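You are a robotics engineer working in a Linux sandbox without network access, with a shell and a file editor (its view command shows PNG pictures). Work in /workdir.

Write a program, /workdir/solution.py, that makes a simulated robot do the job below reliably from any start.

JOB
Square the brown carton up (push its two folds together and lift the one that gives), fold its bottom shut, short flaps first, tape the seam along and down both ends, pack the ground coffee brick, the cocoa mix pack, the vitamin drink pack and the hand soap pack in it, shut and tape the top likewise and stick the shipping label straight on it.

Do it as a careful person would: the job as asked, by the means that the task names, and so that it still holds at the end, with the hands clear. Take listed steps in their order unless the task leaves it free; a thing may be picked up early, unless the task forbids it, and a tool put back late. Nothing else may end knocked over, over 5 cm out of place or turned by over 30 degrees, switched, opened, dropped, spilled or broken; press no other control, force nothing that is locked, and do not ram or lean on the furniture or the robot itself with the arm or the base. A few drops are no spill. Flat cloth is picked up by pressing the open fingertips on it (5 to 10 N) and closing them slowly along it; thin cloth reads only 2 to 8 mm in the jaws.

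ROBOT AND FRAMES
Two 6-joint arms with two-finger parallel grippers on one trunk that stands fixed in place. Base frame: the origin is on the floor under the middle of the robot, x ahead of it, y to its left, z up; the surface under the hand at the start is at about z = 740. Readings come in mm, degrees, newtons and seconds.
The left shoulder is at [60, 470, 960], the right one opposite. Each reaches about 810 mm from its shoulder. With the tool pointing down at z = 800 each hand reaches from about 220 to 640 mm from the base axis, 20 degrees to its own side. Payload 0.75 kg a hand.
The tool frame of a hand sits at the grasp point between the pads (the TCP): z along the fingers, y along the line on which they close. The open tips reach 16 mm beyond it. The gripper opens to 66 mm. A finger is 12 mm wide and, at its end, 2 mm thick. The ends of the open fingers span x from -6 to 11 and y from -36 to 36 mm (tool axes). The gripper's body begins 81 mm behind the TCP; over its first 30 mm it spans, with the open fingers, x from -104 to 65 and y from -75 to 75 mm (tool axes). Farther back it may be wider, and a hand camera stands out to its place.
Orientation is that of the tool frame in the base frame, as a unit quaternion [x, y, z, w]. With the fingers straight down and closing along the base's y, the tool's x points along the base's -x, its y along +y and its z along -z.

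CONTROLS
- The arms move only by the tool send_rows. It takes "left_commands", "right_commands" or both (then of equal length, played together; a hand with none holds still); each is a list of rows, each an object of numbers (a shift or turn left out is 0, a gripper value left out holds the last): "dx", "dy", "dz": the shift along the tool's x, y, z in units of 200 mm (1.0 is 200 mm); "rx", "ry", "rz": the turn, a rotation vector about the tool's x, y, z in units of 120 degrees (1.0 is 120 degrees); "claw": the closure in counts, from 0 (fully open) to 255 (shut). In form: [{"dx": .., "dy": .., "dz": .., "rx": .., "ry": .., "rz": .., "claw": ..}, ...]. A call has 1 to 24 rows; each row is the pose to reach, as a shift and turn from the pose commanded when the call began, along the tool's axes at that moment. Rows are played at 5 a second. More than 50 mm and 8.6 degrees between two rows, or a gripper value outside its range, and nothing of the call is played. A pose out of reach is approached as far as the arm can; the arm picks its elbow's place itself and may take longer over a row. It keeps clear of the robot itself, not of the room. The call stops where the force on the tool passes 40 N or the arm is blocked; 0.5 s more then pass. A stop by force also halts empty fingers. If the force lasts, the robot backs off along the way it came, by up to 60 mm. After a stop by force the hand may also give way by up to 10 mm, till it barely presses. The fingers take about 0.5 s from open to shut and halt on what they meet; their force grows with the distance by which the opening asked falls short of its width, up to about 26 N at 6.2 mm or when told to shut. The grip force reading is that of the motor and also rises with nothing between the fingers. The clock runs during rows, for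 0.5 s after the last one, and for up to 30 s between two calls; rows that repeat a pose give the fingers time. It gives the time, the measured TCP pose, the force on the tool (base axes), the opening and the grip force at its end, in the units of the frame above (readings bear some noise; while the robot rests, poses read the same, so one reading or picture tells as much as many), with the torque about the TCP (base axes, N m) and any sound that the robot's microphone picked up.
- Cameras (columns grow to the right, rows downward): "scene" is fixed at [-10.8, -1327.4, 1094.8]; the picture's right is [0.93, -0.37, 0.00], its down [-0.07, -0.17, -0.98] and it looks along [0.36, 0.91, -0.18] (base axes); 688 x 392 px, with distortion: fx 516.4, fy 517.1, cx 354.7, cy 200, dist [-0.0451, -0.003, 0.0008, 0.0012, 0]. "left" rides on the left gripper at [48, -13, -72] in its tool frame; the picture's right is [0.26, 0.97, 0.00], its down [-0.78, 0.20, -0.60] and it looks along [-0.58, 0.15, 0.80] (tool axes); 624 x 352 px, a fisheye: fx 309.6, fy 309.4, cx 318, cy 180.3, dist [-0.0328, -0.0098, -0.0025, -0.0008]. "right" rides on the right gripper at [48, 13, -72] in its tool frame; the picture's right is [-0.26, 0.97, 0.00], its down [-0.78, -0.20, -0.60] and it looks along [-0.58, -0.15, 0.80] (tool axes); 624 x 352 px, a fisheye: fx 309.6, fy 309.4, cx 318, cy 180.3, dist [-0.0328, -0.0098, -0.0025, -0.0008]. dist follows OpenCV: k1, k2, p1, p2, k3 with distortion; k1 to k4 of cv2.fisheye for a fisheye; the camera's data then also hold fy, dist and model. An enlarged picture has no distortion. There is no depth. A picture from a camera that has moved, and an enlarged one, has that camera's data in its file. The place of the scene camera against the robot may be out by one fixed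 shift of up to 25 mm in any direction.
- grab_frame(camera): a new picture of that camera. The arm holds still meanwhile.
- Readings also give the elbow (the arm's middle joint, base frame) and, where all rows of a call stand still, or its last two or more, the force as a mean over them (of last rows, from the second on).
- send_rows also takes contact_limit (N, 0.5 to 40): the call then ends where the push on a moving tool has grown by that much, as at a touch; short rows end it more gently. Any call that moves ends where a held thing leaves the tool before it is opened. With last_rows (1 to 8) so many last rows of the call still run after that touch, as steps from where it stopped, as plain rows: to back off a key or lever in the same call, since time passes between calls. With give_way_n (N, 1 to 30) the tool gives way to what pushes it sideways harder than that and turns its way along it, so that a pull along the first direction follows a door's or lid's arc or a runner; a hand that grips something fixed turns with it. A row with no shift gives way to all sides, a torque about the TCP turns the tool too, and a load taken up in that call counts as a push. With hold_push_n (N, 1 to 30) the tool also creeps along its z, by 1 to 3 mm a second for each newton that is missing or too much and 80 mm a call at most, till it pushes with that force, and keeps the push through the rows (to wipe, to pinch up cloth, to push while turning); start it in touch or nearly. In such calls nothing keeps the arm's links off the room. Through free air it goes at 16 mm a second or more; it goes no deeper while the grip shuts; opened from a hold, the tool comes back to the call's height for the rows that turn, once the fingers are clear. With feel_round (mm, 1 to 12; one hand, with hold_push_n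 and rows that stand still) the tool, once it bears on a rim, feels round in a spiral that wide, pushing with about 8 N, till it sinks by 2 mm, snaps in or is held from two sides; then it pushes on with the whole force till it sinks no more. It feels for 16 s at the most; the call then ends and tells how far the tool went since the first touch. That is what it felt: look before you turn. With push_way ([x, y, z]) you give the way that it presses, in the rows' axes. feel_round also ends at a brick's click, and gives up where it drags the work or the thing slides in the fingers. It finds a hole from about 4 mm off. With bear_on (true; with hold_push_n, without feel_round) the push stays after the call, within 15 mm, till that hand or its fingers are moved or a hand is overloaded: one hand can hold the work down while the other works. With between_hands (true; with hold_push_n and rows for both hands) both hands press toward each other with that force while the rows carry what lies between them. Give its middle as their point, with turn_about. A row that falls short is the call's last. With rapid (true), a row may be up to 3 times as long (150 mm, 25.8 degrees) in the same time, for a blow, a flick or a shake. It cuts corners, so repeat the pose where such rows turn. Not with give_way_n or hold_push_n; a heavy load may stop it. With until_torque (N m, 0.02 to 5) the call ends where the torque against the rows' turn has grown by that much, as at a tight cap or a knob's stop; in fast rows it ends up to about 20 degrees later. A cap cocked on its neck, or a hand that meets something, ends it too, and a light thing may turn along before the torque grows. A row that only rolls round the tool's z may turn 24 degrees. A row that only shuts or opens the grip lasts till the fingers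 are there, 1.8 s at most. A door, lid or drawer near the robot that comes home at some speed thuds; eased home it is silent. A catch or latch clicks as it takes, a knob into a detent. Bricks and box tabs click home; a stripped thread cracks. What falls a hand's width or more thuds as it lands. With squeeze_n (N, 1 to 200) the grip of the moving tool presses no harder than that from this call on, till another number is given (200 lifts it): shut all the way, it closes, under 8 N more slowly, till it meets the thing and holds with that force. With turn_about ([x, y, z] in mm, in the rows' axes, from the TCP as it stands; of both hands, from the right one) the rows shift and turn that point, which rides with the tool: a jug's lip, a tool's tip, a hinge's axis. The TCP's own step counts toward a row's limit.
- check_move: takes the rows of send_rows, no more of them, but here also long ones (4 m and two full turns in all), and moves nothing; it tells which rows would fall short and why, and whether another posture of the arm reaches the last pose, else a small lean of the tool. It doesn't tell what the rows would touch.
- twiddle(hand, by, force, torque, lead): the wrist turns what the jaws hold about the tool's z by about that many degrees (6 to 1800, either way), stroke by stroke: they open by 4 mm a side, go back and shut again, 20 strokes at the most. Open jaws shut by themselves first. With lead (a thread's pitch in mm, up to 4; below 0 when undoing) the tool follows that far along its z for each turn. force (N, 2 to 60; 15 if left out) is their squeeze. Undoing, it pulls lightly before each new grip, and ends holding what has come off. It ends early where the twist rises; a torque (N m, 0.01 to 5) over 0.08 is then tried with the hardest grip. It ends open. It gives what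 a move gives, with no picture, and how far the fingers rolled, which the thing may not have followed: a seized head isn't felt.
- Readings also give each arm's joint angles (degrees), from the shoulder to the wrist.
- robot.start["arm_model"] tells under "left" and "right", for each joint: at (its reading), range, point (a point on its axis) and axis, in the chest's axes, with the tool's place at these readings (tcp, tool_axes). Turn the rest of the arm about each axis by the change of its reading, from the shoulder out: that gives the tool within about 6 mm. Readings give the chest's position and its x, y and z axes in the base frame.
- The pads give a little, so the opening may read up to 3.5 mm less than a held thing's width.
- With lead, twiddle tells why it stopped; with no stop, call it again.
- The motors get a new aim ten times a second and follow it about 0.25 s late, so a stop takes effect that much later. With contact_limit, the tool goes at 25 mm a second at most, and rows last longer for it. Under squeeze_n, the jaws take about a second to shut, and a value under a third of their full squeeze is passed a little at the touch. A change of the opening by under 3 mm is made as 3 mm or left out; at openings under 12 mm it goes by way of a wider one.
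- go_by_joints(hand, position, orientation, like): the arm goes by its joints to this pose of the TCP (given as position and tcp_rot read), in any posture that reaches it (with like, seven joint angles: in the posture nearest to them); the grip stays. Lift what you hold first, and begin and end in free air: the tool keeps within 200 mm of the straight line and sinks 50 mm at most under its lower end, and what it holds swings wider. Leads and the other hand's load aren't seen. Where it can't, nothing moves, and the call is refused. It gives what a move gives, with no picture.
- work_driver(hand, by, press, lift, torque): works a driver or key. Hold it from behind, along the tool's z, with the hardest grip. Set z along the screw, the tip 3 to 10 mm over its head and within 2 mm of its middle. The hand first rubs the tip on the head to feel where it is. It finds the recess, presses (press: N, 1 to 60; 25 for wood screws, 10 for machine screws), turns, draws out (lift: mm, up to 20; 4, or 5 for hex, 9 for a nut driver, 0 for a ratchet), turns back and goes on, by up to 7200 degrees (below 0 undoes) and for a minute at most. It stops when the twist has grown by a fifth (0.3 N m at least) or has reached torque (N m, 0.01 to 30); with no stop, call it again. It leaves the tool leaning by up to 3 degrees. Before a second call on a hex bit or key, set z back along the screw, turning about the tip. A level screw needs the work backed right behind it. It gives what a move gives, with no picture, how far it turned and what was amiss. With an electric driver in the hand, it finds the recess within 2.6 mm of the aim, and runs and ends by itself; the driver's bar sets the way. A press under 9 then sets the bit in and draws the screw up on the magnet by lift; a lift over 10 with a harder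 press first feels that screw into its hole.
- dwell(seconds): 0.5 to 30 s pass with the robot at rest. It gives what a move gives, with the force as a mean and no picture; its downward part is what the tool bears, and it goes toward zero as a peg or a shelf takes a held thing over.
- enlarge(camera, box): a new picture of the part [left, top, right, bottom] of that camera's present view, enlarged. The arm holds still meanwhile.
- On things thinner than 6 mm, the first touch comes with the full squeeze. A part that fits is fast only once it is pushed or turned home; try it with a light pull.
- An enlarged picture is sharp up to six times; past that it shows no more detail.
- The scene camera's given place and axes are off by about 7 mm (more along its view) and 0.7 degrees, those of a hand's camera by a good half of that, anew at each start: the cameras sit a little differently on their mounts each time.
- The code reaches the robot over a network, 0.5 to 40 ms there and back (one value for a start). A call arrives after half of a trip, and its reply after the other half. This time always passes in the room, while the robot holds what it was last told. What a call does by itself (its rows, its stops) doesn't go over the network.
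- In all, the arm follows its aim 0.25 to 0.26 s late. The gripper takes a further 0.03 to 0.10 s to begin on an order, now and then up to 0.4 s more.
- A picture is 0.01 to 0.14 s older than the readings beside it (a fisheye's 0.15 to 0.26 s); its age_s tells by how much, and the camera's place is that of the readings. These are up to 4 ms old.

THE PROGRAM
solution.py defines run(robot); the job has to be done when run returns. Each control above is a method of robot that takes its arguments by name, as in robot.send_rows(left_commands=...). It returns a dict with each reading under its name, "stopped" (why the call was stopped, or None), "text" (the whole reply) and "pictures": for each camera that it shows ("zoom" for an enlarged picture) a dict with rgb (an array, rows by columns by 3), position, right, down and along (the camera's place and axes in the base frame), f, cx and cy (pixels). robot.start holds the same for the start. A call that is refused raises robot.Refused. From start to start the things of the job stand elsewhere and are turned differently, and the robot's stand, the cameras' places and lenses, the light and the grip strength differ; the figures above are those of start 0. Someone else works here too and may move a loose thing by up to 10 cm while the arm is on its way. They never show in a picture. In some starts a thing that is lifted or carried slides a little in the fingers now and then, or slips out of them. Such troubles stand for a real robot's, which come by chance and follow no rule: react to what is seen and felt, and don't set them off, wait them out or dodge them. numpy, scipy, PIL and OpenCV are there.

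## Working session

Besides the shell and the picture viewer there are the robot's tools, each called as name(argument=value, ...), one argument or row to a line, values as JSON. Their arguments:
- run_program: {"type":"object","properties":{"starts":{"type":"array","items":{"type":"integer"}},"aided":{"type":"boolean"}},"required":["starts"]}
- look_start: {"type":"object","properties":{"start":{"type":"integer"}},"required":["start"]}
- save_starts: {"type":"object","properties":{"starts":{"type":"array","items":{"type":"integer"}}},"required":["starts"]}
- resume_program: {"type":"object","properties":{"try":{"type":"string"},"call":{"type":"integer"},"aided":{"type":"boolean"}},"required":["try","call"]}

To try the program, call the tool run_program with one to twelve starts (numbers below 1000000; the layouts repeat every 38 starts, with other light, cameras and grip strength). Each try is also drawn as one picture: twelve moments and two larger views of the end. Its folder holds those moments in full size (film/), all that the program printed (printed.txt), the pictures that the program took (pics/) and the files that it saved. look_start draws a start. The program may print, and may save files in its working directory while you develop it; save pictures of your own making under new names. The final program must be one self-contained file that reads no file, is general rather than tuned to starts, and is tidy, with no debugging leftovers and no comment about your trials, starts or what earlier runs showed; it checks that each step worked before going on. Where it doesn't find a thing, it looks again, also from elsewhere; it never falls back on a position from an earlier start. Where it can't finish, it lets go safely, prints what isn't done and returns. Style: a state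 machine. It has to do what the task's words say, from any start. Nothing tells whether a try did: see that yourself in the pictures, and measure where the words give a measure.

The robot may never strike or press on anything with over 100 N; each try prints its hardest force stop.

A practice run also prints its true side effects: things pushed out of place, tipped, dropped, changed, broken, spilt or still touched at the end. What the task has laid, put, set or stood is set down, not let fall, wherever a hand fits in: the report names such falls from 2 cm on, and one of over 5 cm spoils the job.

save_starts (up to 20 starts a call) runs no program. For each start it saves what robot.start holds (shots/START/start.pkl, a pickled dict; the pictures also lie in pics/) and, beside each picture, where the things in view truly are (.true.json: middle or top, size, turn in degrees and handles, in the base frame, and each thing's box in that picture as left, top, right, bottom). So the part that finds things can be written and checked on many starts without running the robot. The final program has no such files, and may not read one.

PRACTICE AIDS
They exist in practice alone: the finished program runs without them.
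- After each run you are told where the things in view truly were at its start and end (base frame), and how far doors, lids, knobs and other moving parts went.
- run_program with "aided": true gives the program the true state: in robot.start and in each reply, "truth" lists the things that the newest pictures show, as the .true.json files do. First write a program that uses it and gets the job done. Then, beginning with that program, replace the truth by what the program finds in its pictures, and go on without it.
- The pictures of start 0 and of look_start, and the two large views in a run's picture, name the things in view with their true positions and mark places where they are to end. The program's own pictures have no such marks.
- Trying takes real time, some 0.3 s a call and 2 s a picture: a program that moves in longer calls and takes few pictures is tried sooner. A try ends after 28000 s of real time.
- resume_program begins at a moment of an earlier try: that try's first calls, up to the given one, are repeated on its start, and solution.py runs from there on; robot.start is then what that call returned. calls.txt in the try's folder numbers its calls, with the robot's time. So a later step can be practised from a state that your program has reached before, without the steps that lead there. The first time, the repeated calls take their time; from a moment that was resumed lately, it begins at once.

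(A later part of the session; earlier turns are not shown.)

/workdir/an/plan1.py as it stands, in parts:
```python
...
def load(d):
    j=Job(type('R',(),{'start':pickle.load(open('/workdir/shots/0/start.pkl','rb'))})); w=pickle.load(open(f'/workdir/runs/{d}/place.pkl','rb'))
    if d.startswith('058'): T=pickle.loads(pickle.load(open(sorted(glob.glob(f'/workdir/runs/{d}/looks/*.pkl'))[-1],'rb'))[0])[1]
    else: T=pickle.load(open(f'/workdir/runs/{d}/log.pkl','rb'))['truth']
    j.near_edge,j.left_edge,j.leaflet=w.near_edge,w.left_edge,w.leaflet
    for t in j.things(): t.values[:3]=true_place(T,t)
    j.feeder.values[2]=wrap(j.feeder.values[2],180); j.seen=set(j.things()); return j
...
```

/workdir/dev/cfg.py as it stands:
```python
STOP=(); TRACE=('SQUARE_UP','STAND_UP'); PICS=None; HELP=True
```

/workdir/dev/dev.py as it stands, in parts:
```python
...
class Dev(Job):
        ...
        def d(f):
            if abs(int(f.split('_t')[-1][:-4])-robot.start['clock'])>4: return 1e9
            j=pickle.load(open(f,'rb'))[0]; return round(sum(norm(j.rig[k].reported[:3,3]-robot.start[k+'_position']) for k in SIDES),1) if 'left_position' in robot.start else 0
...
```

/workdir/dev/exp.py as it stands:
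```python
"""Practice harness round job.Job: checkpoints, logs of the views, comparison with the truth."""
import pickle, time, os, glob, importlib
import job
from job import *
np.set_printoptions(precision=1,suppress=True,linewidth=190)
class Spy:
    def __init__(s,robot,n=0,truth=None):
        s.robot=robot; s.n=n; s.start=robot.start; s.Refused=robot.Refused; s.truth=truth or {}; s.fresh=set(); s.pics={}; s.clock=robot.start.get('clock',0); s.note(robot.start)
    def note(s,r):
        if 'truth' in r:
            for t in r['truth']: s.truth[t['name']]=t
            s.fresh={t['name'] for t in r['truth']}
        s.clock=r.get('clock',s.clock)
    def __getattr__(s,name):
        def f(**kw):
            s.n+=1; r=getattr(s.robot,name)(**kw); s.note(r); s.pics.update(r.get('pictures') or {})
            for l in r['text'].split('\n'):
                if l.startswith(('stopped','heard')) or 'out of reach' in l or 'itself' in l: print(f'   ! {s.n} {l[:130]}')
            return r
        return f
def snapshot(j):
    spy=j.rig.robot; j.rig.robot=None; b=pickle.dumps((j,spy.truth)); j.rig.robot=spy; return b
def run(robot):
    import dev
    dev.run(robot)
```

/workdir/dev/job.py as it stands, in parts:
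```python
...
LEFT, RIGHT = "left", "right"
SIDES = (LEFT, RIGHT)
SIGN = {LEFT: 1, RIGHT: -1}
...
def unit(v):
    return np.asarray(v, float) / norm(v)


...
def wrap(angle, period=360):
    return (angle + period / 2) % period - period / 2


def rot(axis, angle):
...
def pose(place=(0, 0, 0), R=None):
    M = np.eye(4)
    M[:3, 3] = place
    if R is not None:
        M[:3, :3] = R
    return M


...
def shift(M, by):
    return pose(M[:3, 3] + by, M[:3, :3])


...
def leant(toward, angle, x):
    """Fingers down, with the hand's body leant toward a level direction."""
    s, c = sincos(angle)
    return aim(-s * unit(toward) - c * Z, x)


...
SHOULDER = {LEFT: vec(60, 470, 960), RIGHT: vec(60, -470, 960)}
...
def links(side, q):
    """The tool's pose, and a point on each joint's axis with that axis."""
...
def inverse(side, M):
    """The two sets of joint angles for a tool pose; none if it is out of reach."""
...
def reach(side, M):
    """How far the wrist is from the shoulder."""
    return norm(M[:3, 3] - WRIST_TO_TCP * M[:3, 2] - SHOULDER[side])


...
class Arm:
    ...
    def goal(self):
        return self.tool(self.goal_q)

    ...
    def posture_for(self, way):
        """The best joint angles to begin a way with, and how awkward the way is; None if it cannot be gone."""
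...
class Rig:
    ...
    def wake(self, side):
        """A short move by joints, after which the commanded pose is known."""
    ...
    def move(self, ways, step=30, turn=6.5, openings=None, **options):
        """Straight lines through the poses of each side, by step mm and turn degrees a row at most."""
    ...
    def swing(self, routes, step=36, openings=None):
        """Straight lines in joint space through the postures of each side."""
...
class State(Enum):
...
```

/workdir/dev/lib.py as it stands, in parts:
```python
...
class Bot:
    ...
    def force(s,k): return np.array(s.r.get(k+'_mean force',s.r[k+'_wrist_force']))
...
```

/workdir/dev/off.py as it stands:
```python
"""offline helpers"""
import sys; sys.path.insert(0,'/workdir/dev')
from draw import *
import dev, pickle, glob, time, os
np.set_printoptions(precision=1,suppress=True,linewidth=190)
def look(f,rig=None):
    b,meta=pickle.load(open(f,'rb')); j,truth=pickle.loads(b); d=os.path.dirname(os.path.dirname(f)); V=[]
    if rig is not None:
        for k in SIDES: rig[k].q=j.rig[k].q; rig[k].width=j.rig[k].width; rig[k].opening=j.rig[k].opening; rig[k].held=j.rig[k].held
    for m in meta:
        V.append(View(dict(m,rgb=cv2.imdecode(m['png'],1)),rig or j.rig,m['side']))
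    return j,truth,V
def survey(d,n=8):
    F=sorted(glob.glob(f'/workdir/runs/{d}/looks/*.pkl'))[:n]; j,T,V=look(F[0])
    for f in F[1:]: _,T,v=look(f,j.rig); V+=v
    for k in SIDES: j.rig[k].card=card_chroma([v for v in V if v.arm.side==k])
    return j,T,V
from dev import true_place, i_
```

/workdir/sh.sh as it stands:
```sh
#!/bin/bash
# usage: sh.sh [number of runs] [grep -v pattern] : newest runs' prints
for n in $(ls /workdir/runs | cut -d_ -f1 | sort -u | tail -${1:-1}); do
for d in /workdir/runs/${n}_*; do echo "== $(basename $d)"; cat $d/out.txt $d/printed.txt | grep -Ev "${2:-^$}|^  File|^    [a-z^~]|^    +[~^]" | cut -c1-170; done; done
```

```bash
cd /workdir; ./sh.sh
```

```text
== 067_start13
0.6 from /workdir/runs/066_start13/ck/0151_SQUARE_UP_t256.pkl
151 t=256 SQUARE_UP
  152 l[-137,0,31] lag[-3,0,1] F[1,2,1] w0  T[345,-129,742] yaw -84 tilt 0 lW2
  153 r[284,-2,33] lag[0,-2,-1] F[-1,1,2] w0  T[345,-129,742] yaw -84 tilt 0 lW2
  154 l[-133,-1,8] lag[-3,-1,1] F[-5,-2,2] w0 r[280,-2,11] lag[0,-2,0] F[1,1,2] w0  T[345,-129,742] yaw -84 tilt 0 lW2
  155 l[-128,0,7] lag[2,0,0] F[-4,-2,2] w0 r[279,-1,11] lag[-1,-1,-1] F[0,-3,1] w0  T[345,-129,742] yaw -84 tilt 0 lW2
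  156 l[-129,1,7] lag[1,1,0] F[0,1,0] w0 r[280,2,15] lag[0,2,3] F[0,-2,-4] w0  T[345,-129,742] yaw -84 tilt 0 lW2
  157 l[-131,-1,6] lag[-1,-1,-1] F[4,3,-2] w0 r[280,1,10] lag[0,0,-1] F[0,-1,2] w0  T[345,-129,742] yaw -84 tilt 0 lW2
  158 l[-132,-2,3] lag[-4,-2,4] F[-16,-5,20] w0 r[281,-2,1] lag[1,-2,1] F[3,-11,23] w0  T[345,-129,742] yaw -84 tilt 0 lW2
  159 r[279,0,3] lag[1,0,-2] F[1,1,2] w0  T[345,-129,742] yaw -84 tilt 0 lW2
  160 r[278,1,8] lag[0,1,3] F[0,3,-3] w0  T[345,-129,742] yaw -84 tilt 0 lW2
  161 r[277,-2,3] lag[-1,-2,-2] F[0,2,2] w0  T[345,-129,742] yaw -84 tilt 0 lW2
  162 r[280,1,7] lag[2,1,2] F[-1,1,-2] w0  T[345,-129,742] yaw -84 tilt 0 lW2
  163 l[-126,0,3] lag[-8,0,4] F[-24,-9,24] w0 r[269,2,8] lag[1,2,3] F[1,4,-3] w0  T[345,-129,742] yaw -84 tilt 0 lW2
  164 l[-119,1,3] lag[-1,1,4] F[-15,-2,11] w0 r[266,1,8] lag[-2,1,3] F[10,0,-2] w0  T[345,-127,742] yaw -84 tilt 0 lW2
  165 l[-118,2,3] lag[0,2,4] F[-32,-3,13] w0 r[266,1,8] lag[-1,0,3] F[21,2,-2] w0  T[345,-127,742] yaw -84 tilt 0 lW2
  166 l[-102,-9,10] lag[15,-9,10] F[-4,-2,0] w0 r[249,-4,20] lag[-17,-4,2] F[0,3,-3] w0  T[343,-141,742] yaw -83 tilt 0 lW2
  167 l[-102,-8,10] lag[15,-8,10] F[-1,-1,0] w0 r[250,-5,36] lag[-13,-5,1] F[0,0,-2] w0  T[343,-141,742] yaw -83 tilt 0 lW2
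  168 l[-106,-5,9] lag[12,-5,8] F[2,1,0] w0 r[246,0,63] lag[-8,0,2] F[0,0,-3] w0  T[343,-141,742] yaw -83 tilt 0 lW2
  169 l[-106,-4,9] lag[11,-4,8] F[3,1,-1] w0 r[234,0,85] lag[-7,0,1] F[1,-2,-3] w0  T[343,-141,742] yaw -83 tilt 0 lW2
  170 l[-109,-3,8] lag[9,-3,8] F[2,0,-1] w0 r[220,1,105] lag[-4,1,1] F[1,-1,-3] w0  T[343,-141,742] yaw -83 tilt 0 lW2
  171 l[-114,-4,4] lag[4,-4,3] F[6,1,-2] w0 r[202,0,121] lag[-5,0,1] F[0,0,-3] w0  T[343,-141,742] yaw -83 tilt 0 lW2
  172 l[-115,-3,4] lag[2,-3,3] F[6,3,-2] w0 r[185,-1,131] lag[-4,-1,-1] F[1,-3,-2] w0  T[343,-141,742] yaw -83 tilt 0 lW2
  173 l[-116,-3,7] lag[2,-2,2] F[5,2,-3] w0 r[169,-1,136] lag[-3,-1,-6] F[3,-4,0] w0  T[343,-141,742] yaw -83 tilt 0 lW2
  174 l[-116,-3,11] lag[3,-3,2] F[4,2,-4] w0 r[154,-3,141] lag[-3,-2,-6] F[3,-5,0] w0  T[343,-141,742] yaw -83 tilt 0 lW2
  175 l[-117,-3,18] lag[3,-3,2] F[5,2,-3] w0 r[133,-2,144] lag[-3,-2,-8] F[3,-3,-1] w0  T[343,-141,742] yaw -83 tilt 0 lW2
  176 l[-118,-3,24] lag[2,-3,2] F[4,2,-4] w0 r[115,-2,145] lag[-3,-2,-8] F[3,-4,0] w0  T[343,-141,742] yaw -83 tilt 0 lW2
  177 l[-155,-2,21] lag[0,-1,-1] F[4,4,-2] w0 r[100,-2,143] lag[-2,-2,-10] F[3,-3,0] w0  T[343,-141,742] yaw -83 tilt 0 lW2
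  178 l[-510,144,308] lag[-1,1,-5] F[0,0,-3] w0  T[343,-141,742] yaw -83 tilt 0 lW2
  179 r[8,-3,97] lag[0,-3,-9] F[5,-4,0] w0  T[343,-141,742] yaw -83 tilt 0 lW2
  180 r[119,1,151] lag[1,1,-3] F[-3,4,-1] w0  T[343,-141,742] yaw -83 tilt 0 lW2
  181 r[161,1,197] lag[0,1,0] F[0,0,-2] w0  T[343,-141,742] yaw -83 tilt 0 lW2
  182 r[36,-112,243] lag[0,2,0] F[-3,3,1] w66  T[343,-141,742] yaw -83 tilt 0 lW2
  184 inspected [343,-140,-82,2,0,0,0,0] err [0,1,1,0,0,0,0,0] tilt 0
184 t=310 SQUARE_UP
  185 l[-137,0,28] lag[-3,0,-2] F[-4,-3,1] w0  T[343,-141,742] yaw -83 tilt 0 lW2
  186 r[286,1,34] lag[2,1,-1] F[1,2,1] w0  T[343,-141,742] yaw -83 tilt 0 lW2
  187 l[-133,0,5] lag[-3,0,-2] F[-5,-2,2] w0 r[281,0,11] lag[1,0,-1] F[1,2,2] w0  T[343,-141,742] yaw -83 tilt 0 lW2
  188 l[-129,0,6] lag[1,0,-1] F[-5,-2,1] w0 r[279,0,11] lag[0,0,-1] F[1,2,-3] w0  T[343,-141,742] yaw -83 tilt 0 lW2
  189 l[-130,0,6] lag[0,0,-1] F[0,1,-2] w0 r[280,2,16] lag[0,2,4] F[1,3,-2] w0  T[343,-141,742] yaw -83 tilt 0 lW2
  190 l[-130,0,8] lag[0,0,1] F[1,1,-3] w0 r[278,-3,9] lag[-1,-2,-3] F[0,2,2] w0  T[343,-141,742] yaw -83 tilt 0 lW2
  191 l[-131,-2,3] lag[-3,-2,4] F[-13,-5,13] w0 r[280,-4,1] lag[0,-4,2] F[1,-9,22] w0  T[343,-141,742] yaw -83 tilt 0 lW2
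  192 r[278,-3,1] lag[1,-3,-2] F[3,0,7] w0  T[343,-141,742] yaw -83 tilt 0 lW2
  193 r[278,1,3] lag[0,1,0] F[0,-2,-1] w0  T[343,-141,742] yaw -83 tilt 0 lW2
  194 r[277,2,5] lag[0,2,2] F[1,3,-3] w0  T[343,-141,742] yaw -83 tilt 0 lW2
  195 r[277,-2,1] lag[0,-2,-2] F[1,2,5] w0  T[343,-141,742] yaw -83 tilt 0 lW2
  196 l[-124,0,3] lag[-5,0,4] F[-11,-4,8] w0 r[268,-2,1] lag[0,-2,-2] F[1,5,-3] w0  T[343,-141,742] yaw -83 tilt 0 lW2
  197 l[-119,2,3] lag[-1,2,4] F[-21,-3,8] w0 r[265,-3,1] lag[-2,-3,-2] F[12,4,-3] w0  T[343,-141,742] yaw -83 tilt 0 lW2
  198 l[-118,2,3] lag[0,2,4] F[-31,-5,9] w0 r[266,-3,1] lag[-2,-3,-2] F[24,1,-2] w0  T[343,-141,742] yaw -83 tilt 0 lW2
  199 l[-117,2,4] lag[1,2,4] F[-23,0,1] w0 r[266,-1,18] lag[0,-1,1] F[24,2,-3] w0  T[344,-142,747] yaw -83 tilt 3 lW2
  200 l[-117,2,4] lag[1,2,3] F[-17,1,4] w0 r[265,-1,34] lag[2,-1,0] F[18,0,-3] w0  T[344,-142,752] yaw -83 tilt 5 lW2
  201 l[-117,2,4] lag[1,2,3] F[-16,-1,3] w0 r[261,3,63] lag[7,3,2] F[18,0,1] w0  T[345,-141,761] yaw -82 tilt 10 lW2
  202 l[-118,3,3] lag[0,3,3] F[-15,0,6] w0 r[255,5,86] lag[14,4,3] F[23,-1,3] w0  T[346,-139,768] yaw -82 tilt 14 lW2
  203 l[-118,2,3] lag[0,2,3] F[-8,1,0] w0 r[266,-5,7] lag[-2,-5,-3] F[7,-2,2] w0  T[343,-142,744] yaw -83 tilt 1 lW2
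Traceback (most recent call last):
job.Trouble: the carton did not open
```

```bash
cd /workdir; cat > an/fric.py <<'E'
import sys; sys.path.insert(0,'/workdir/dev')
from off import *
from collections import defaultdict
D=defaultdict(dict)
for f in sorted(glob.glob('/workdir/runs/0[56]*/looks/*.pkl'))+sorted(glob.glob('/workdir/runs/0[56]*/ck/*.pkl')):
    try:
        b=pickle.load(open(f,'rb')); j=pickle.loads(b[0])[0] if 'looks' in f else b[0]
    except Exception as e: continue
    st=f.split('/')[3].split('_')[1]
    for k in SIDES:
        a=j.rig[k]
        if a.held or a.forces or not a.drift.any(): continue
        M,joints,axes=links(k,a.q); r=np.hypot(*(joints[3]-joints[0])[:2])
        D[st,k][tuple(a.q.round(1))]=(a.q-a.aimed_q,a.drift.copy(),r)
for key,v in D.items():
    E=np.array([x[0] for x in v.values()]); d=np.array([x[1] for x in v.values()]); r=np.array([x[2] for x in v.values()]); o=''
    for i in range(6):
        A=np.c_[d[:,i],np.ones(len(d))]; c=np.linalg.lstsq(A,E[:,i],rcond=None)[0]; o+=f' | {c[0]:+.2f} {c[1]:+.2f} ({(E[:,i]-A@c).std():.2f})'
    A=np.c_[d[:,1],d[:,1]*(r-400)/100,np.ones(len(d)),(r-400)/100]; c=np.linalg.lstsq(A,E[:,1],rcond=None)[0]
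    print(key[0],key[1][0],len(v),o,'  j1:',np.array2string(c,precision=2),round((E[:,1]-A@c).std(),2))
E
python3 an/fric.py
```

```text
start10 l 8  | +0.02 +0.01 (0.20) | -0.18 -0.13 (0.07) | -0.04 -0.02 (0.17) | +0.03 +0.05 (0.14) | -0.00 +0.02 (0.11) | -0.09 -0.11 (0.29)   j1: [-0.08 -0.09 -0.03 -0.08] 0.06
start10 r 8  | -0.08 -0.01 (0.06) | -0.01 +0.04 (0.22) | +0.11 -0.12 (0.25) | -0.02 +0.08 (0.12) | +0.04 +0.05 (0.13) | -0.09 -0.09 (0.22)   j1: [ 0.05 -0.03  0.05 -0.07] 0.21
start2 l 33  | +0.06 -0.04 (0.16) | -0.03 -0.11 (0.25) | +0.25 -0.00 (0.32) | -0.05 +0.00 (0.31) | +0.09 -0.00 (0.25) | -0.08 -0.05 (0.32)   j1: [ 0.01 -0.07 -0.06 -0.01] 0.25
start2 r 38  | -0.00 +0.06 (0.21) | +0.21 -0.11 (0.40) | +0.22 +0.09 (0.38) | -0.06 -0.02 (0.20) | +0.01 +0.10 (0.27) | +0.06 -0.09 (0.22)   j1: [ 0.39 -0.15 -0.09 -0.4 ] 0.34
start4 l 34  | -0.01 +0.05 (0.09) | -0.03 -0.14 (0.22) | +0.11 -0.04 (0.21) | +0.04 +0.01 (0.23) | -0.01 +0.01 (0.18) | +0.09 -0.00 (0.28)   j1: [ 0.1  -0.06 -0.03 -0.2 ] 0.19
start4 r 34  | +0.07 +0.04 (0.15) | +0.03 +0.02 (0.37) | +0.28 -0.32 (0.36) | -0.03 +0.03 (0.18) | +0.16 +0.19 (0.21) | +0.04 -0.08 (0.22)   j1: [ 0.17 -0.16  0.07 -0.3 ] 0.32
start8 l 8  | -0.00 +0.00 (0.05) | -0.06 -0.06 (0.14) | +0.05 -0.16 (0.19) | -0.05 -0.03 (0.12) | +0.06 +0.15 (0.17) | -0.00 +0.15 (0.23)   j1: [-0.18  0.07 -0.16  0.12] 0.14
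start8 r 8  | -0.03 -0.05 (0.09) | -0.03 +0.08 (0.19) | +0.10 -0.10 (0.23) | +0.12 -0.05 (0.15) | -0.01 +0.16 (0.22) | +0.03 -0.03 (0.21)   j1: [ 0.07 -0.11  0.14 -0.15] 0.17
start0 l 26  | +0.00 -0.00 (0.11) | -0.09 -0.19 (0.20) | +0.23 -0.01 (0.21) | -0.01 +0.07 (0.17) | +0.07 +0.03 (0.20) | -0.04 +0.04 (0.21)   j1: [ 0.03 -0.1  -0.09 -0.13] 0.19
start0 r 25  | +0.00 +0.01 (0.08) | +0.17 -0.14 (0.41) | +0.20 +0.04 (0.15) | +0.06 -0.01 (0.10) | -0.04 -0.06 (0.18) | +0.07 -0.02 (0.15)   j1: [ 0.34 -0.07 -0.12 -0.36] 0.37
start13 l 36  | +0.00 -0.06 (0.16) | -0.05 -0.10 (0.24) | +0.36 -0.12 (0.23) | +0.03 +0.00 (0.12) | +0.11 +0.03 (0.20) | +0.12 -0.17 (0.17)   j1: [-0.15  0.1  -0.2   0.07] 0.23
start13 r 38  | +0.03 +0.05 (0.19) | +0.17 -0.07 (0.27) | +0.09 -0.04 (0.21) | -0.71 -0.80 (4.70) | +0.02 +0.04 (0.21) | -1.28 +1.29 (4.54)   j1: [ 0.23 -0.06 -0.07 -0.15] 0.26
```

```bash
cd /workdir; cat > dev/trial.py <<'E'
from exp import *
def patch(Dev):
    def look_round(s):
        rig=s.rig; rng=np.random.default_rng(int(abs(rig[LEFT].q[0])*10)); log=[]
        for k in SIDES: rig.wake(k)
        def rec(kind):
            for k in SIDES:
                a=rig[k]; qc=min(inverse(k,a.commanded),key=lambda q:np.abs(wrap(q-a.q)).sum()); log.append((k,kind,a.q.copy(),a.q+wrap(qc-a.q),a.aimed_q.copy(),a.drift.copy(),a.force.copy()))
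        for i in range(26):
            G={}
            for k in SIDES:
                while 1:
                    r,az=rng.uniform(260,560),rng.uniform(-15,50); p=SHOULDER[k]*(1,1,0)+rot(Z,-SIGN[k]*az)@X*r+rng.uniform(880,1000)*Z
                    M=pose(p,leant(rot(Z,rng.uniform(0,360))@X,rng.uniform(0,40),rot(Z,rng.uniform(90,270))@X)); f=rig[k].posture_for([M,shift(M,30*Z)])
                    if f and SIGN[k]*p[1]>170 and 250<reach(k,M)<560 and p[0]>300 and p[0]<520 and f[1][4]>20 and abs(f[1][3])<80 and abs(f[1][5])<150: G[k]=f[1]; break
            rig.swing({k:[G[k]] for k in SIDES}); rec(0)
            for n in range(4):
                d=rng.normal(size=3)*(1,1,2); d=unit(d)*(3,3,12,25)[n]; 
                rig.move({k:shift(rig[k].goal(),d) for k in SIDES},(4,4,6,12)[n]); rec(1+n)
        pickle.dump(log,open('fric.pkl','wb'))
        return State.DONE
    Dev.look_round=look_round
E
echo "STOP=(); TRACE=(); PICS=None; HELP=True" > dev/cfg.py
```

```text
(no output)
```

run_program(
  starts=[0,13,4],
  aided=true,
)

```text
start 0: the program ran to its end; ended at 173 s after 132 calls; force stops 0; side effects: none; picture: runs/068_start0/film.png
truly, at the start (base frame, mm): brown carton middle [420.0, -235.0, 742.0], turned -90.0 degrees; ground coffee brick middle [357.0, -82.0, 760.0], turned -180.0 degrees; brown carton inside top [375.0, -235.0, 818.0], turned -90.0 degrees; cocoa mix pack middle [340.0, 152.0, 758.0], turned -61.0 degrees; vitamin drink pack middle [445.0, -30.0, 755.0], turned -90.0 degrees; hand soap pack middle [308.0, 38.0, 755.0], turned -145.0 degrees; shipping label middle [545.0, 0.0, 815.0], turned -90.0 degrees; label feeder middle [571.0, 0.0, 777.0], turned -90.0 degrees; brown carton back wall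 middle [420.0, -385.0, 751.0], turned to 178.0 degrees (shut 90.0, open 0.0); brown carton back bottom flap middle [331.0, -385.0, 751.0], turned to 0.0 degrees (shut 90.0, open 0.0); brown carton front bottom flap middle [331.0, -235.0, 742.0], turned to 0.0 degrees (shut 90.0, open 0.0); brown carton left wall middle [420.0, -200.0, 748.0], turned to 2.0 degrees (shut 90.0, open 0.0); brown carton left bottom flap middle [335.0, -200.0, 748.0], turned to 0.0 degrees (shut 90.0, open 0.0); brown carton right wall middle [420.0, -420.0, 744.0], turned to 2.0 degrees (shut 90.0, open 0.0); brown carton right bottom flap middle [335.0, -420.0, 744.0], turned to -0.0 degrees (shut 90.0, open 0.0); brown carton back top flap middle [509.0, -385.0, 751.0], turned to 0.0 degrees (shut 90.0, open 0.0)
truly, at the end (base frame, mm): brown carton middle [420.0, -235.0, 742.0], turned -90.0 degrees; ground coffee brick middle [357.0, -82.0, 760.0], turned -180.0 degrees; brown carton inside top [375.0, -235.0, 818.0], turned -90.0 degrees; cocoa mix pack middle [340.0, 152.0, 758.0], turned -61.0 degrees; vitamin drink pack middle [445.0, -30.0, 755.0], turned -90.0 degrees; hand soap pack middle [308.0, 38.0, 755.0], turned -145.0 degrees; shipping label middle [545.0, 0.0, 815.0], turned -90.0 degrees; brown carton right bottom flap middle [335.0, -420.0, 744.0], turned to -0.0 degrees (shut 90.0, open 0.0); brown carton back bottom flap middle [331.0, -385.0, 751.0], turned to 0.0 degrees (shut 90.0, open 0.0); brown carton right wall middle [420.0, -420.0, 744.0], turned to 2.0 degrees (shut 90.0, open 0.0); brown carton back wall middle [420.0, -385.0, 751.0], turned to 178.0 degrees (shut 90.0, open 0.0); red tape gun middle [439.0, -626.0, 769.0], turned 10.0 degrees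; brown carton back top flap middle [509.0, -385.0, 751.0], turned to 0.0 degrees (shut 90.0, open 0.0); brown carton front bottom flap middle [331.0, -235.0, 742.0], turned to 0.0 degrees (shut 90.0, open 0.0); brown carton left bottom flap middle [335.0, -200.0, 748.0], turned to 0.0 degrees (shut 90.0, open 0.0); brown carton left wall middle [420.0, -200.0, 748.0], turned to 2.0 degrees (shut 90.0, open 0.0)
truly, parts that move: brown carton back wall turns from 90 (shut) to 0 (open) degrees: 178 at the start, 178 to 178 on the way, 178 at the end; brown carton back bottom flap turns from 90 (shut) to 0 (open) degrees: 0 at the start, 0 to 0 on the way, 0 at the end; brown carton front bottom flap turns from 90 (shut) to 0 (open) degrees: 0 at the start, 0 to 0 on the way, 0 at the end; brown carton left wall turns from 90 (shut) to 0 (open) degrees: 2 at the start, 2 to 2 on the way, 2 at the end; brown carton left bottom flap turns from 90 (shut) to 0 (open) degrees: 0 at the start, 0 to 0 on the way, 0 at the end; brown carton right wall turns from 90 (shut) to 0 (open) degrees: 2 at the start, 2 to 2 on the way, 2 at the end; brown carton right bottom flap turns from 90 (shut) to 0 (open) degrees: -0 at the start, -0 to -0 on the way, -0 at the end; brown carton back top flap turns from 90 (shut) to 0 (open) degrees: 0 at the start, 0 to 0 on the way, 0 at the end

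start 13: the program ran to its end; ended at 178 s after 132 calls; force stops 0; side effects: none; picture: runs/068_start13/film.png
truly, at the start (base frame, mm): brown carton middle [380.0, -203.0, 742.0], turned 23.0 degrees; ground coffee brick middle [338.0, 23.0, 760.0], turned 2.0 degrees; brown carton inside top [398.0, -244.0, 818.0], turned 23.0 degrees; cocoa mix pack middle [322.0, 152.0, 758.0], turned -155.0 degrees; vitamin drink pack middle [494.0, 144.0, 755.0], turned 96.0 degrees; hand soap pack middle [437.0, 304.0, 755.0], turned -178.0 degrees; shipping label middle [603.0, 86.0, 815.0], turned -110.0 degrees; brown carton left wall middle [348.0, -216.0, 748.0], turned to 2.0 degrees (shut 90.0, open 0.0); brown carton left bottom flap middle [381.0, -295.0, 748.0], turned to 0.0 degrees (shut 90.0, open 0.0); brown carton front bottom flap middle [415.0, -285.0, 742.0], turned to 0.0 degrees (shut 90.0, open 0.0); brown carton left top flap middle [315.0, -138.0, 748.0], turned to 0.0 degrees (shut 90.0, open 0.0); brown carton back wall middle [518.0, -144.0, 751.0], turned to 178.0 degrees (shut 90.0, open 0.0); brown carton front top flap middle [346.0, -121.0, 742.0], turned to 0.0 degrees (shut 90.0, open 0.0); brown carton back bottom flap middle [553.0, -226.0, 751.0], turned to 0.0 degrees (shut 90.0, open 0.0); brown carton back top flap middle [484.0, -62.0, 751.0], turned to 0.0 degrees (shut 90.0, open 0.0); brown carton right bottom flap middle [584.0, -209.0, 744.0], turned to -0.0 degrees (shut 90.0, open 0.0)
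truly, at the end (base frame, mm): brown carton middle [380.0, -203.0, 742.0], turned 23.0 degrees; ground coffee brick middle [338.0, 23.0, 760.0], turned 2.0 degrees; brown carton inside top [398.0, -244.0, 818.0], turned 23.0 degrees; cocoa mix pack middle [322.0, 152.0, 758.0], turned -155.0 degrees; vitamin drink pack middle [494.0, 144.0, 755.0], turned 96.0 degrees; hand soap pack middle [437.0, 304.0, 755.0], turned -178.0 degrees; shipping label middle [603.0, 86.0, 815.0], turned -110.0 degrees; brown carton left bottom flap middle [381.0, -295.0, 748.0], turned to 0.0 degrees (shut 90.0, open 0.0); brown carton front bottom flap middle [415.0, -285.0, 742.0], turned to 0.0 degrees (shut 90.0, open 0.0); brown carton left wall middle [348.0, -216.0, 748.0], turned to 2.0 degrees (shut 90.0, open 0.0); brown carton left top flap middle [315.0, -138.0, 748.0], turned to 0.0 degrees (shut 90.0, open 0.0); brown carton back bottom flap middle [553.0, -226.0, 751.0], turned to 0.0 degrees (shut 90.0, open 0.0); brown carton front top flap middle [346.0, -121.0, 742.0], turned to 0.0 degrees (shut 90.0, open 0.0); red tape gun middle [535.0, -482.0, 769.0], turned 12.0 degrees; brown carton back wall middle [518.0, -144.0, 751.0], turned to 178.0 degrees (shut 90.0, open 0.0); brown carton right bottom flap middle [584.0, -209.0, 744.0], turned to -0.0 degrees (shut 90.0, open 0.0)
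truly, parts that move: brown carton left wall turns from 90 (shut) to 0 (open) degrees: 2 at the start, 2 to 2 on the way, 2 at the end; brown carton left bottom flap turns from 90 (shut) to 0 (open) degrees: 0 at the start, 0 to 0 on the way, 0 at the end; brown carton front bottom flap turns from 90 (shut) to 0 (open) degrees: 0 at the start, 0 to 0 on the way, 0 at the end; brown carton left top flap turns from 90 (shut) to 0 (open) degrees: 0 at the start, 0 to 0 on the way, 0 at the end; brown carton back wall turns from 90 (shut) to 0 (open) degrees: 178 at the start, 178 to 178 on the way, 178 at the end; brown carton front top flap turns from 90 (shut) to 0 (open) degrees: 0 at the start, 0 to 0 on the way, 0 at the end; brown carton back bottom flap turns from 90 (shut) to 0 (open) degrees: 0 at the start, 0 to 0 on the way, 0 at the end; brown carton back top flap turns from 90 (shut) to 0 (open) degrees: 0 at the start, 0 to 0 on the way, 0 at the end

start 4: the program ran to its end; ended at 179 s after 132 calls; force stops 0; side effects: none; picture: runs/068_start4/film.png
truly, at the start (base frame, mm): brown carton middle [328.0, -158.0, 742.0], turned -72.0 degrees; ground coffee brick middle [342.0, 27.0, 760.0], turned -19.0 degrees; brown carton inside top [285.0, -172.0, 818.0], turned -72.0 degrees; cocoa mix pack middle [216.0, 130.0, 758.0], turned -87.0 degrees; vitamin drink pack middle [327.0, 227.0, 755.0], turned 149.0 degrees; hand soap pack middle [417.0, 124.0, 755.0], turned -6.0 degrees; shipping label middle [542.0, 39.0, 815.0], turned -83.0 degrees; brown carton back wall middle [374.0, -300.0, 751.0], turned to 178.0 degrees (shut 90.0, open 0.0); brown carton left top flap middle [398.0, -98.0, 748.0], turned to 0.0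 degrees (shut 90.0, open 0.0); brown carton left wall middle [317.0, -124.0, 748.0], turned to 2.0 degrees (shut 90.0, open 0.0); label feeder middle [568.0, 42.0, 777.0], turned -83.0 degrees; brown carton back top flap middle [459.0, -273.0, 751.0], turned to 0.0 degrees (shut 90.0, open 0.0); brown carton back bottom flap middle [290.0, -328.0, 751.0], turned to 0.0 degrees (shut 90.0, open 0.0); brown carton front top flap middle [412.0, -130.0, 742.0], turned to 0.0 degrees (shut 90.0, open 0.0); brown carton front bottom flap middle [243.0, -185.0, 742.0], turned to 0.0 degrees (shut 90.0, open 0.0); brown carton left bottom flap middle [236.0, -151.0, 748.0], turned to 0.0 degrees (shut 90.0, open 0.0)
truly, at the end (base frame, mm): brown carton middle [328.0, -158.0, 742.0], turned -72.0 degrees; ground coffee brick middle [342.0, 27.0, 760.0], turned -19.0 degrees; brown carton inside top [285.0, -172.0, 818.0], turned -72.0 degrees; cocoa mix pack middle [216.0, 130.0, 758.0], turned -87.0 degrees; vitamin drink pack middle [327.0, 227.0, 755.0], turned 149.0 degrees; hand soap pack middle [417.0, 124.0, 755.0], turned -6.0 degrees; shipping label middle [542.0, 39.0, 815.0], turned -83.0 degrees; red tape gun middle [433.0, -492.0, 769.0], turned 15.0 degrees; brown carton right wall middle [385.0, -334.0, 744.0], turned to 2.0 degrees (shut 90.0, open 0.0); brown carton back top flap middle [459.0, -273.0, 751.0], turned to 0.0 degrees (shut 90.0, open 0.0); brown carton back wall middle [374.0, -300.0, 751.0], turned to 178.0 degrees (shut 90.0, open 0.0); brown carton right bottom flap middle [304.0, -360.0, 744.0], turned to -0.0 degrees (shut 90.0, open 0.0); brown carton back bottom flap middle [290.0, -328.0, 751.0], turned to 0.0 degrees (shut 90.0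, open 0.0); brown carton front top flap middle [412.0, -130.0, 742.0], turned to 0.0 degrees (shut 90.0, open 0.0)
truly, parts that move: brown carton back wall turns from 90 (shut) to 0 (open) degrees: 178 at the start, 178 to 178 on the way, 178 at the end; brown carton left top flap turns from 90 (shut) to 0 (open) degrees: 0 at the start, 0 to 0 on the way, 0 at the end; brown carton left wall turns from 90 (shut) to 0 (open) degrees: 2 at the start, 2 to 2 on the way, 2 at the end; brown carton back top flap turns from 90 (shut) to 0 (open) degrees: 0 at the start, 0 to 0 on the way, 0 at the end; brown carton back bottom flap turns from 90 (shut) to 0 (open) degrees: 0 at the start, 0 to 0 on the way, 0 at the end; brown carton front top flap turns from 90 (shut) to 0 (open) degrees: 0 at the start, 0 to 0 on the way, 0 at the end; brown carton front bottom flap turns from 90 (shut) to 0 (open) degrees: 0 at the start, 0 to 0 on the way, 0 at the end; brown carton left bottom flap turns from 90 (shut) to 0 (open) degrees: 0 at the start, 0 to 0 on the way, 0 at the end
```

```bash
cd /workdir; cat > an/fric2.py <<'E'
import sys; sys.path.insert(0,'/workdir/dev')
from off import *
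import matplotlib; matplotlib.use('Agg')
E
python3 -c "import matplotlib" ; cat > an/fric2.py <<'E'
import sys; sys.path.insert(0,'/workdir/dev')
from off import *
np.set_printoptions(precision=2)
def arms(k,q):
    M,J,A=links(k,q); return np.array([(np.cross(p-J,Z)*A).sum(1)*(np.arange(6)<u)/1000 for p,u in ((J[2],2),(J[3],3),(M[:3,3],6))]).T
R=[]
for f in sorted(glob.glob('/workdir/runs/068*/fric.pkl')):
    for k,kind,q,qc,aim_,dr,F in pickle.load(open(f,'rb')): R.append((f[18:-9]+k[0],kind,qc-q,q-aim_,dr,arms(k,q),k,q,aim_))
for i in range(6):
    print('joint',i)
    for name in sorted({r[0] for r in R})+['all']:
        S=[r for r in R if name in (r[0],'all') and abs(r[4][i])==1]; e=np.array([r[2][i] for r in S]); d=np.array([r[4][i] for r in S]); L=np.array([r[5][i] for r in S]); kind=np.array([r[1] for r in S])
        g=L@SAGGING_WEIGHTS/STIFFNESS[i]; ld=np.abs(L@(1,1,.5))
        A=np.c_[d,d*(ld-ld.mean()),g,np.ones(len(d)),d*(kind==0),d*(kind==4)]; c=np.linalg.lstsq(A,e,rcond=None)[0]
        print('  ',name,len(S),c,'ld %.2f'%ld.mean(),'res %.2f'%(e-A@c).std(),'was %.2f'%np.std([r[3][i] for r in S]),[round(float((e-A@c)[kind==n].std()),2) for n in range(5)])
E
python3 an/fric2.py
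```

```text
joint 0
   start0l 112 [ 0.15  0.    0.    0.03  0.06 -0.  ] ld 0.00 res 0.10 was 0.11 [0.11, 0.08, 0.11, 0.08, 0.1]
   start0r 108 [ 0.14  0.    0.   -0.05 -0.02  0.02] ld 0.00 res 0.10 was 0.10 [0.09, 0.12, 0.09, 0.09, 0.1]
   start13l 104 [ 0.18 -0.   -0.    0.02  0.05  0.02] ld 0.00 res 0.11 was 0.13 [0.12, 0.09, 0.09, 0.12, 0.1]
   start13r 104 [0.12 0.   0.   0.02 0.07 0.05] ld 0.00 res 0.10 was 0.11 [0.08, 0.1, 0.09, 0.13, 0.1]
   start4l 109 [ 0.17 -0.    0.   -0.01  0.01 -0.02] ld 0.00 res 0.14 was 0.15 [0.14, 0.18, 0.14, 0.13, 0.11]
   start4r 102 [ 0.24  0.   -0.    0.01 -0.02 -0.02] ld 0.00 res 0.11 was 0.15 [0.13, 0.08, 0.11, 0.11, 0.11]
   all 639 [ 0.17 -0.    0.    0.    0.02  0.01] ld 0.00 res 0.12 was 0.13 [0.13, 0.12, 0.12, 0.12, 0.11]
joint 1
   start0l 105 [ 1.04  0.84  0.65 -0.47  0.03  0.  ] ld 0.65 res 0.15 was 0.25 [0.17, 0.13, 0.12, 0.13, 0.14]
   start0r 118 [ 1.06  0.81  0.57 -0.54  0.04  0.02] ld 0.68 res 0.13 was 0.30 [0.13, 0.11, 0.12, 0.13, 0.13]
   start13l 120 [ 1.01  0.72  0.78 -0.31 -0.02 -0.01] ld 0.66 res 0.17 was 0.23 [0.19, 0.14, 0.2, 0.15, 0.14]
   start13r 116 [ 0.97  0.89  0.71 -0.37  0.07 -0.  ] ld 0.72 res 0.14 was 0.27 [0.13, 0.13, 0.16, 0.15, 0.13]
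   start4l 117 [ 0.96  0.6   0.6  -0.44  0.    0.07] ld 0.67 res 0.15 was 0.25 [0.16, 0.16, 0.12, 0.17, 0.12]
   start4r 115 [ 1.11  0.7   0.6  -0.61 -0.01 -0.01] ld 0.72 res 0.14 was 0.20 [0.13, 0.12, 0.14, 0.12, 0.16]
   all 691 [ 1.03  0.75  0.63 -0.48  0.01  0.01] ld 0.68 res 0.17 was 0.26 [0.18, 0.15, 0.17, 0.16, 0.16]
joint 2
   start0l 123 [ 0.36  0.39 -0.17 -0.4   0.14  0.04] ld 0.40 res 0.18 was 0.21 [0.21, 0.14, 0.14, 0.22, 0.18]
   start0r 122 [ 0.44  0.18  0.31 -0.28  0.12  0.05] ld 0.41 res 0.19 was 0.19 [0.16, 0.15, 0.13, 0.22, 0.24]
   start13l 115 [ 0.52  0.18 -0.22 -0.4   0.07  0.06] ld 0.40 res 0.19 was 0.21 [0.2, 0.18, 0.16, 0.21, 0.18]
   start13r 118 [ 0.49 -0.45  1.02 -0.02  0.1  -0.01] ld 0.41 res 0.21 was 0.21 [0.21, 0.21, 0.23, 0.2, 0.15]
   start4l 119 [ 0.46 -0.21  1.91  0.25  0.02  0.06] ld 0.40 res 0.19 was 0.19 [0.2, 0.2, 0.18, 0.19, 0.16]
   start4r 120 [ 0.47 -0.47  0.52 -0.13  0.02 -0.01] ld 0.41 res 0.19 was 0.19 [0.19, 0.19, 0.19, 0.19, 0.2]
   all 717 [ 0.46 -0.08  0.45 -0.2   0.07  0.03] ld 0.40 res 0.20 was 0.20 [0.21, 0.19, 0.19, 0.21, 0.2]
joint 3
   start0l 85 [ 0.08 -0.88  1.33 -0.01  0.2   0.08] ld 0.02 res 0.19 was 0.22 [0.19, 0.18, 0.25, 0.15, 0.15]
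   start0r 93 [0.1  2.07 1.18 0.01 0.14 0.01] ld 0.02 res 0.16 was 0.18 [0.16, 0.14, 0.12, 0.15, 0.2]
   start13l 87 [ 0.06  0.28  1.52 -0.02  0.16  0.05] ld 0.02 res 0.15 was 0.18 [0.17, 0.09, 0.09, 0.2, 0.12]
   start13r 87 [ 0.12  1.43  0.99  0.01  0.09 -0.02] ld 0.02 res 0.17 was 0.17 [0.16, 0.1, 0.09, 0.21, 0.18]
   start4l 93 [0.13 3.18 0.85 0.01 0.05 0.04] ld 0.02 res 0.18 was 0.19 [0.17, 0.21, 0.21, 0.16, 0.14]
   start4r 95 [0.07 2.42 0.89 0.02 0.15 0.04] ld 0.02 res 0.16 was 0.17 [0.2, 0.09, 0.1, 0.2, 0.11]
   all 540 [0.1  1.66 1.07 0.   0.13 0.03] ld 0.02 res 0.17 was 0.19 [0.18, 0.16, 0.17, 0.18, 0.16]
joint 4
   start0l 118 [ 0.23  0.26  0.64 -0.1   0.14  0.13] ld 0.02 res 0.18 was 0.21 [0.15, 0.17, 0.14, 0.19, 0.2]
   start0r 123 [ 0.25  1.63  1.49 -0.03  0.06  0.08] ld 0.02 res 0.17 was 0.19 [0.11, 0.18, 0.13, 0.19, 0.19]
   start13l 119 [ 0.24 -2.56  0.7  -0.08  0.13  0.07] ld 0.02 res 0.17 was 0.20 [0.16, 0.15, 0.17, 0.2, 0.17]
   start13r 124 [ 0.18  0.84  1.11 -0.08  0.14  0.04] ld 0.02 res 0.20 was 0.20 [0.2, 0.22, 0.19, 0.19, 0.16]
   start4l 118 [ 0.22 -0.81  0.78 -0.05  0.05  0.06] ld 0.02 res 0.20 was 0.21 [0.22, 0.2, 0.21, 0.18, 0.17]
   start4r 122 [ 0.2  -0.56  0.7  -0.03  0.07  0.04] ld 0.02 res 0.19 was 0.19 [0.22, 0.17, 0.14, 0.17, 0.2]
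   all 724 [ 0.22 -0.21  0.84 -0.06  0.1   0.07] ld 0.02 res 0.19 was 0.20 [0.19, 0.19, 0.18, 0.19, 0.2]
joint 5
   start0l 111 [ 0.11  0.   -0.    0.05  0.28  0.09] ld 0.00 res 0.24 was 0.27 [0.23, 0.23, 0.28, 0.26, 0.17]
   start0r 112 [ 0.15 -0.    0.   -0.01  0.19 -0.01] ld 0.00 res 0.20 was 0.22 [0.21, 0.19, 0.17, 0.19, 0.23]
   start13l 110 [ 0.13  0.   -0.    0.11  0.19  0.08] ld 0.00 res 0.21 was 0.23 [0.26, 0.13, 0.15, 0.23, 0.19]
   start13r 112 [ 0.18  0.   -0.    0.06  0.18 -0.05] ld 0.00 res 0.23 was 0.25 [0.21, 0.16, 0.18, 0.29, 0.25]
   start4l 116 [ 0.26 -0.   -0.    0.02 -0.01 -0.02] ld 0.00 res 0.24 was 0.26 [0.23, 0.24, 0.29, 0.23, 0.22]
   start4r 112 [ 0.2  -0.    0.    0.05  0.1  -0.05] ld 0.00 res 0.21 was 0.23 [0.24, 0.18, 0.17, 0.23, 0.2]
   all 673 [ 0.17 -0.   -0.    0.04  0.15  0.01] ld 0.00 res 0.23 was 0.25 [0.25, 0.2, 0.23, 0.25, 0.22]Traceback (most recent call last):
  File "<string>", line 1, in <module>
    import matplotlib
ModuleNotFoundError: No module named 'matplotlib'
```

```bash
cd /workdir; cat >> an/fric2.py <<'E'
print('=====')
for i in (1,2):
    S=[r for r in R if abs(r[4][i])==1]; e=np.array([r[2][i] for r in S]); d=np.array([r[4][i] for r in S]); L=np.array([r[5][i] for r in S]); Q=np.array([r[7] for r in S]); g=L@SAGGING_WEIGHTS/STIFFNESS[i]
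    rw=np.abs(L[:,1])
    for nm,A in dict(a=np.c_[d,d*rw,L],b=np.c_[d,d*rw,L,1+0*d],c=np.c_[d,d[:,None]*L,L,1+0*d],d=np.c_[d,d*rw,L,np.cos(np.radians(Q[:,1])),np.sin(np.radians(Q[:,1]+Q[:,2])),np.cos(np.radians(Q[:,1]+Q[:,2]))],e=np.c_[d,d*np.abs(g),g,1+0*d]).items():
        c=np.linalg.lstsq(A,e,rcond=None)[0]; print(i,nm,c,'%.3f'%(e-A@c).std())
    # ripple?
    A=np.c_[d,d*rw,L,1+0*d]; c=np.linalg.lstsq(A,e,rcond=None)[0]; res=e-A@c
    for name in sorted({r[0] for r in R})[:3]:
        m=np.array([r[0]==name for r in S]); P=[(abs((res[m]*np.exp(2j*np.pi*Q[m,i]/p)).mean())*2,p) for p in np.exp(np.linspace(np.log(.3),np.log(90),6000))]; print(name,np.array(max(P)))
E
python3 an/fric2.py | sed -n '/=====/,$p'
```

```text
=====
1 a [0.38 1.68 1.21 1.43 1.08] 0.159
1 b [0.38 1.68 0.63 1.93 1.12 0.15] 0.158
1 c [ 0.47 -0.63 -0.91 -0.36  0.54  1.99  1.12  0.16] 0.157
1 d [ 0.4   1.62  1.44  1.35  1.08 -0.41  0.32 -0.23] 0.158
1 e [ 0.71  0.33  0.63 -0.48] 0.167
start0l [0.07 0.68]
start0r [0.08 3.87]
start13l [0.07 0.4 ]
2 a [0.29 0.69 0.   1.23 0.01] 0.202
2 b [0.28 0.71 0.   1.33 0.02 0.03] 0.202
2 c [ 0.33  0.   -0.8   0.29  0.    1.35  0.05  0.05] 0.202
2 d [ 0.28  0.72 -0.    0.14  0.09  0.16 -0.46  0.04] 0.202
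2 e [ 0.54 -0.19  0.49 -0.18] 0.203
start0l [ 0.1  25.08]
start0r [ 0.09 55.1 ]
start13l [0.08 0.34]
```

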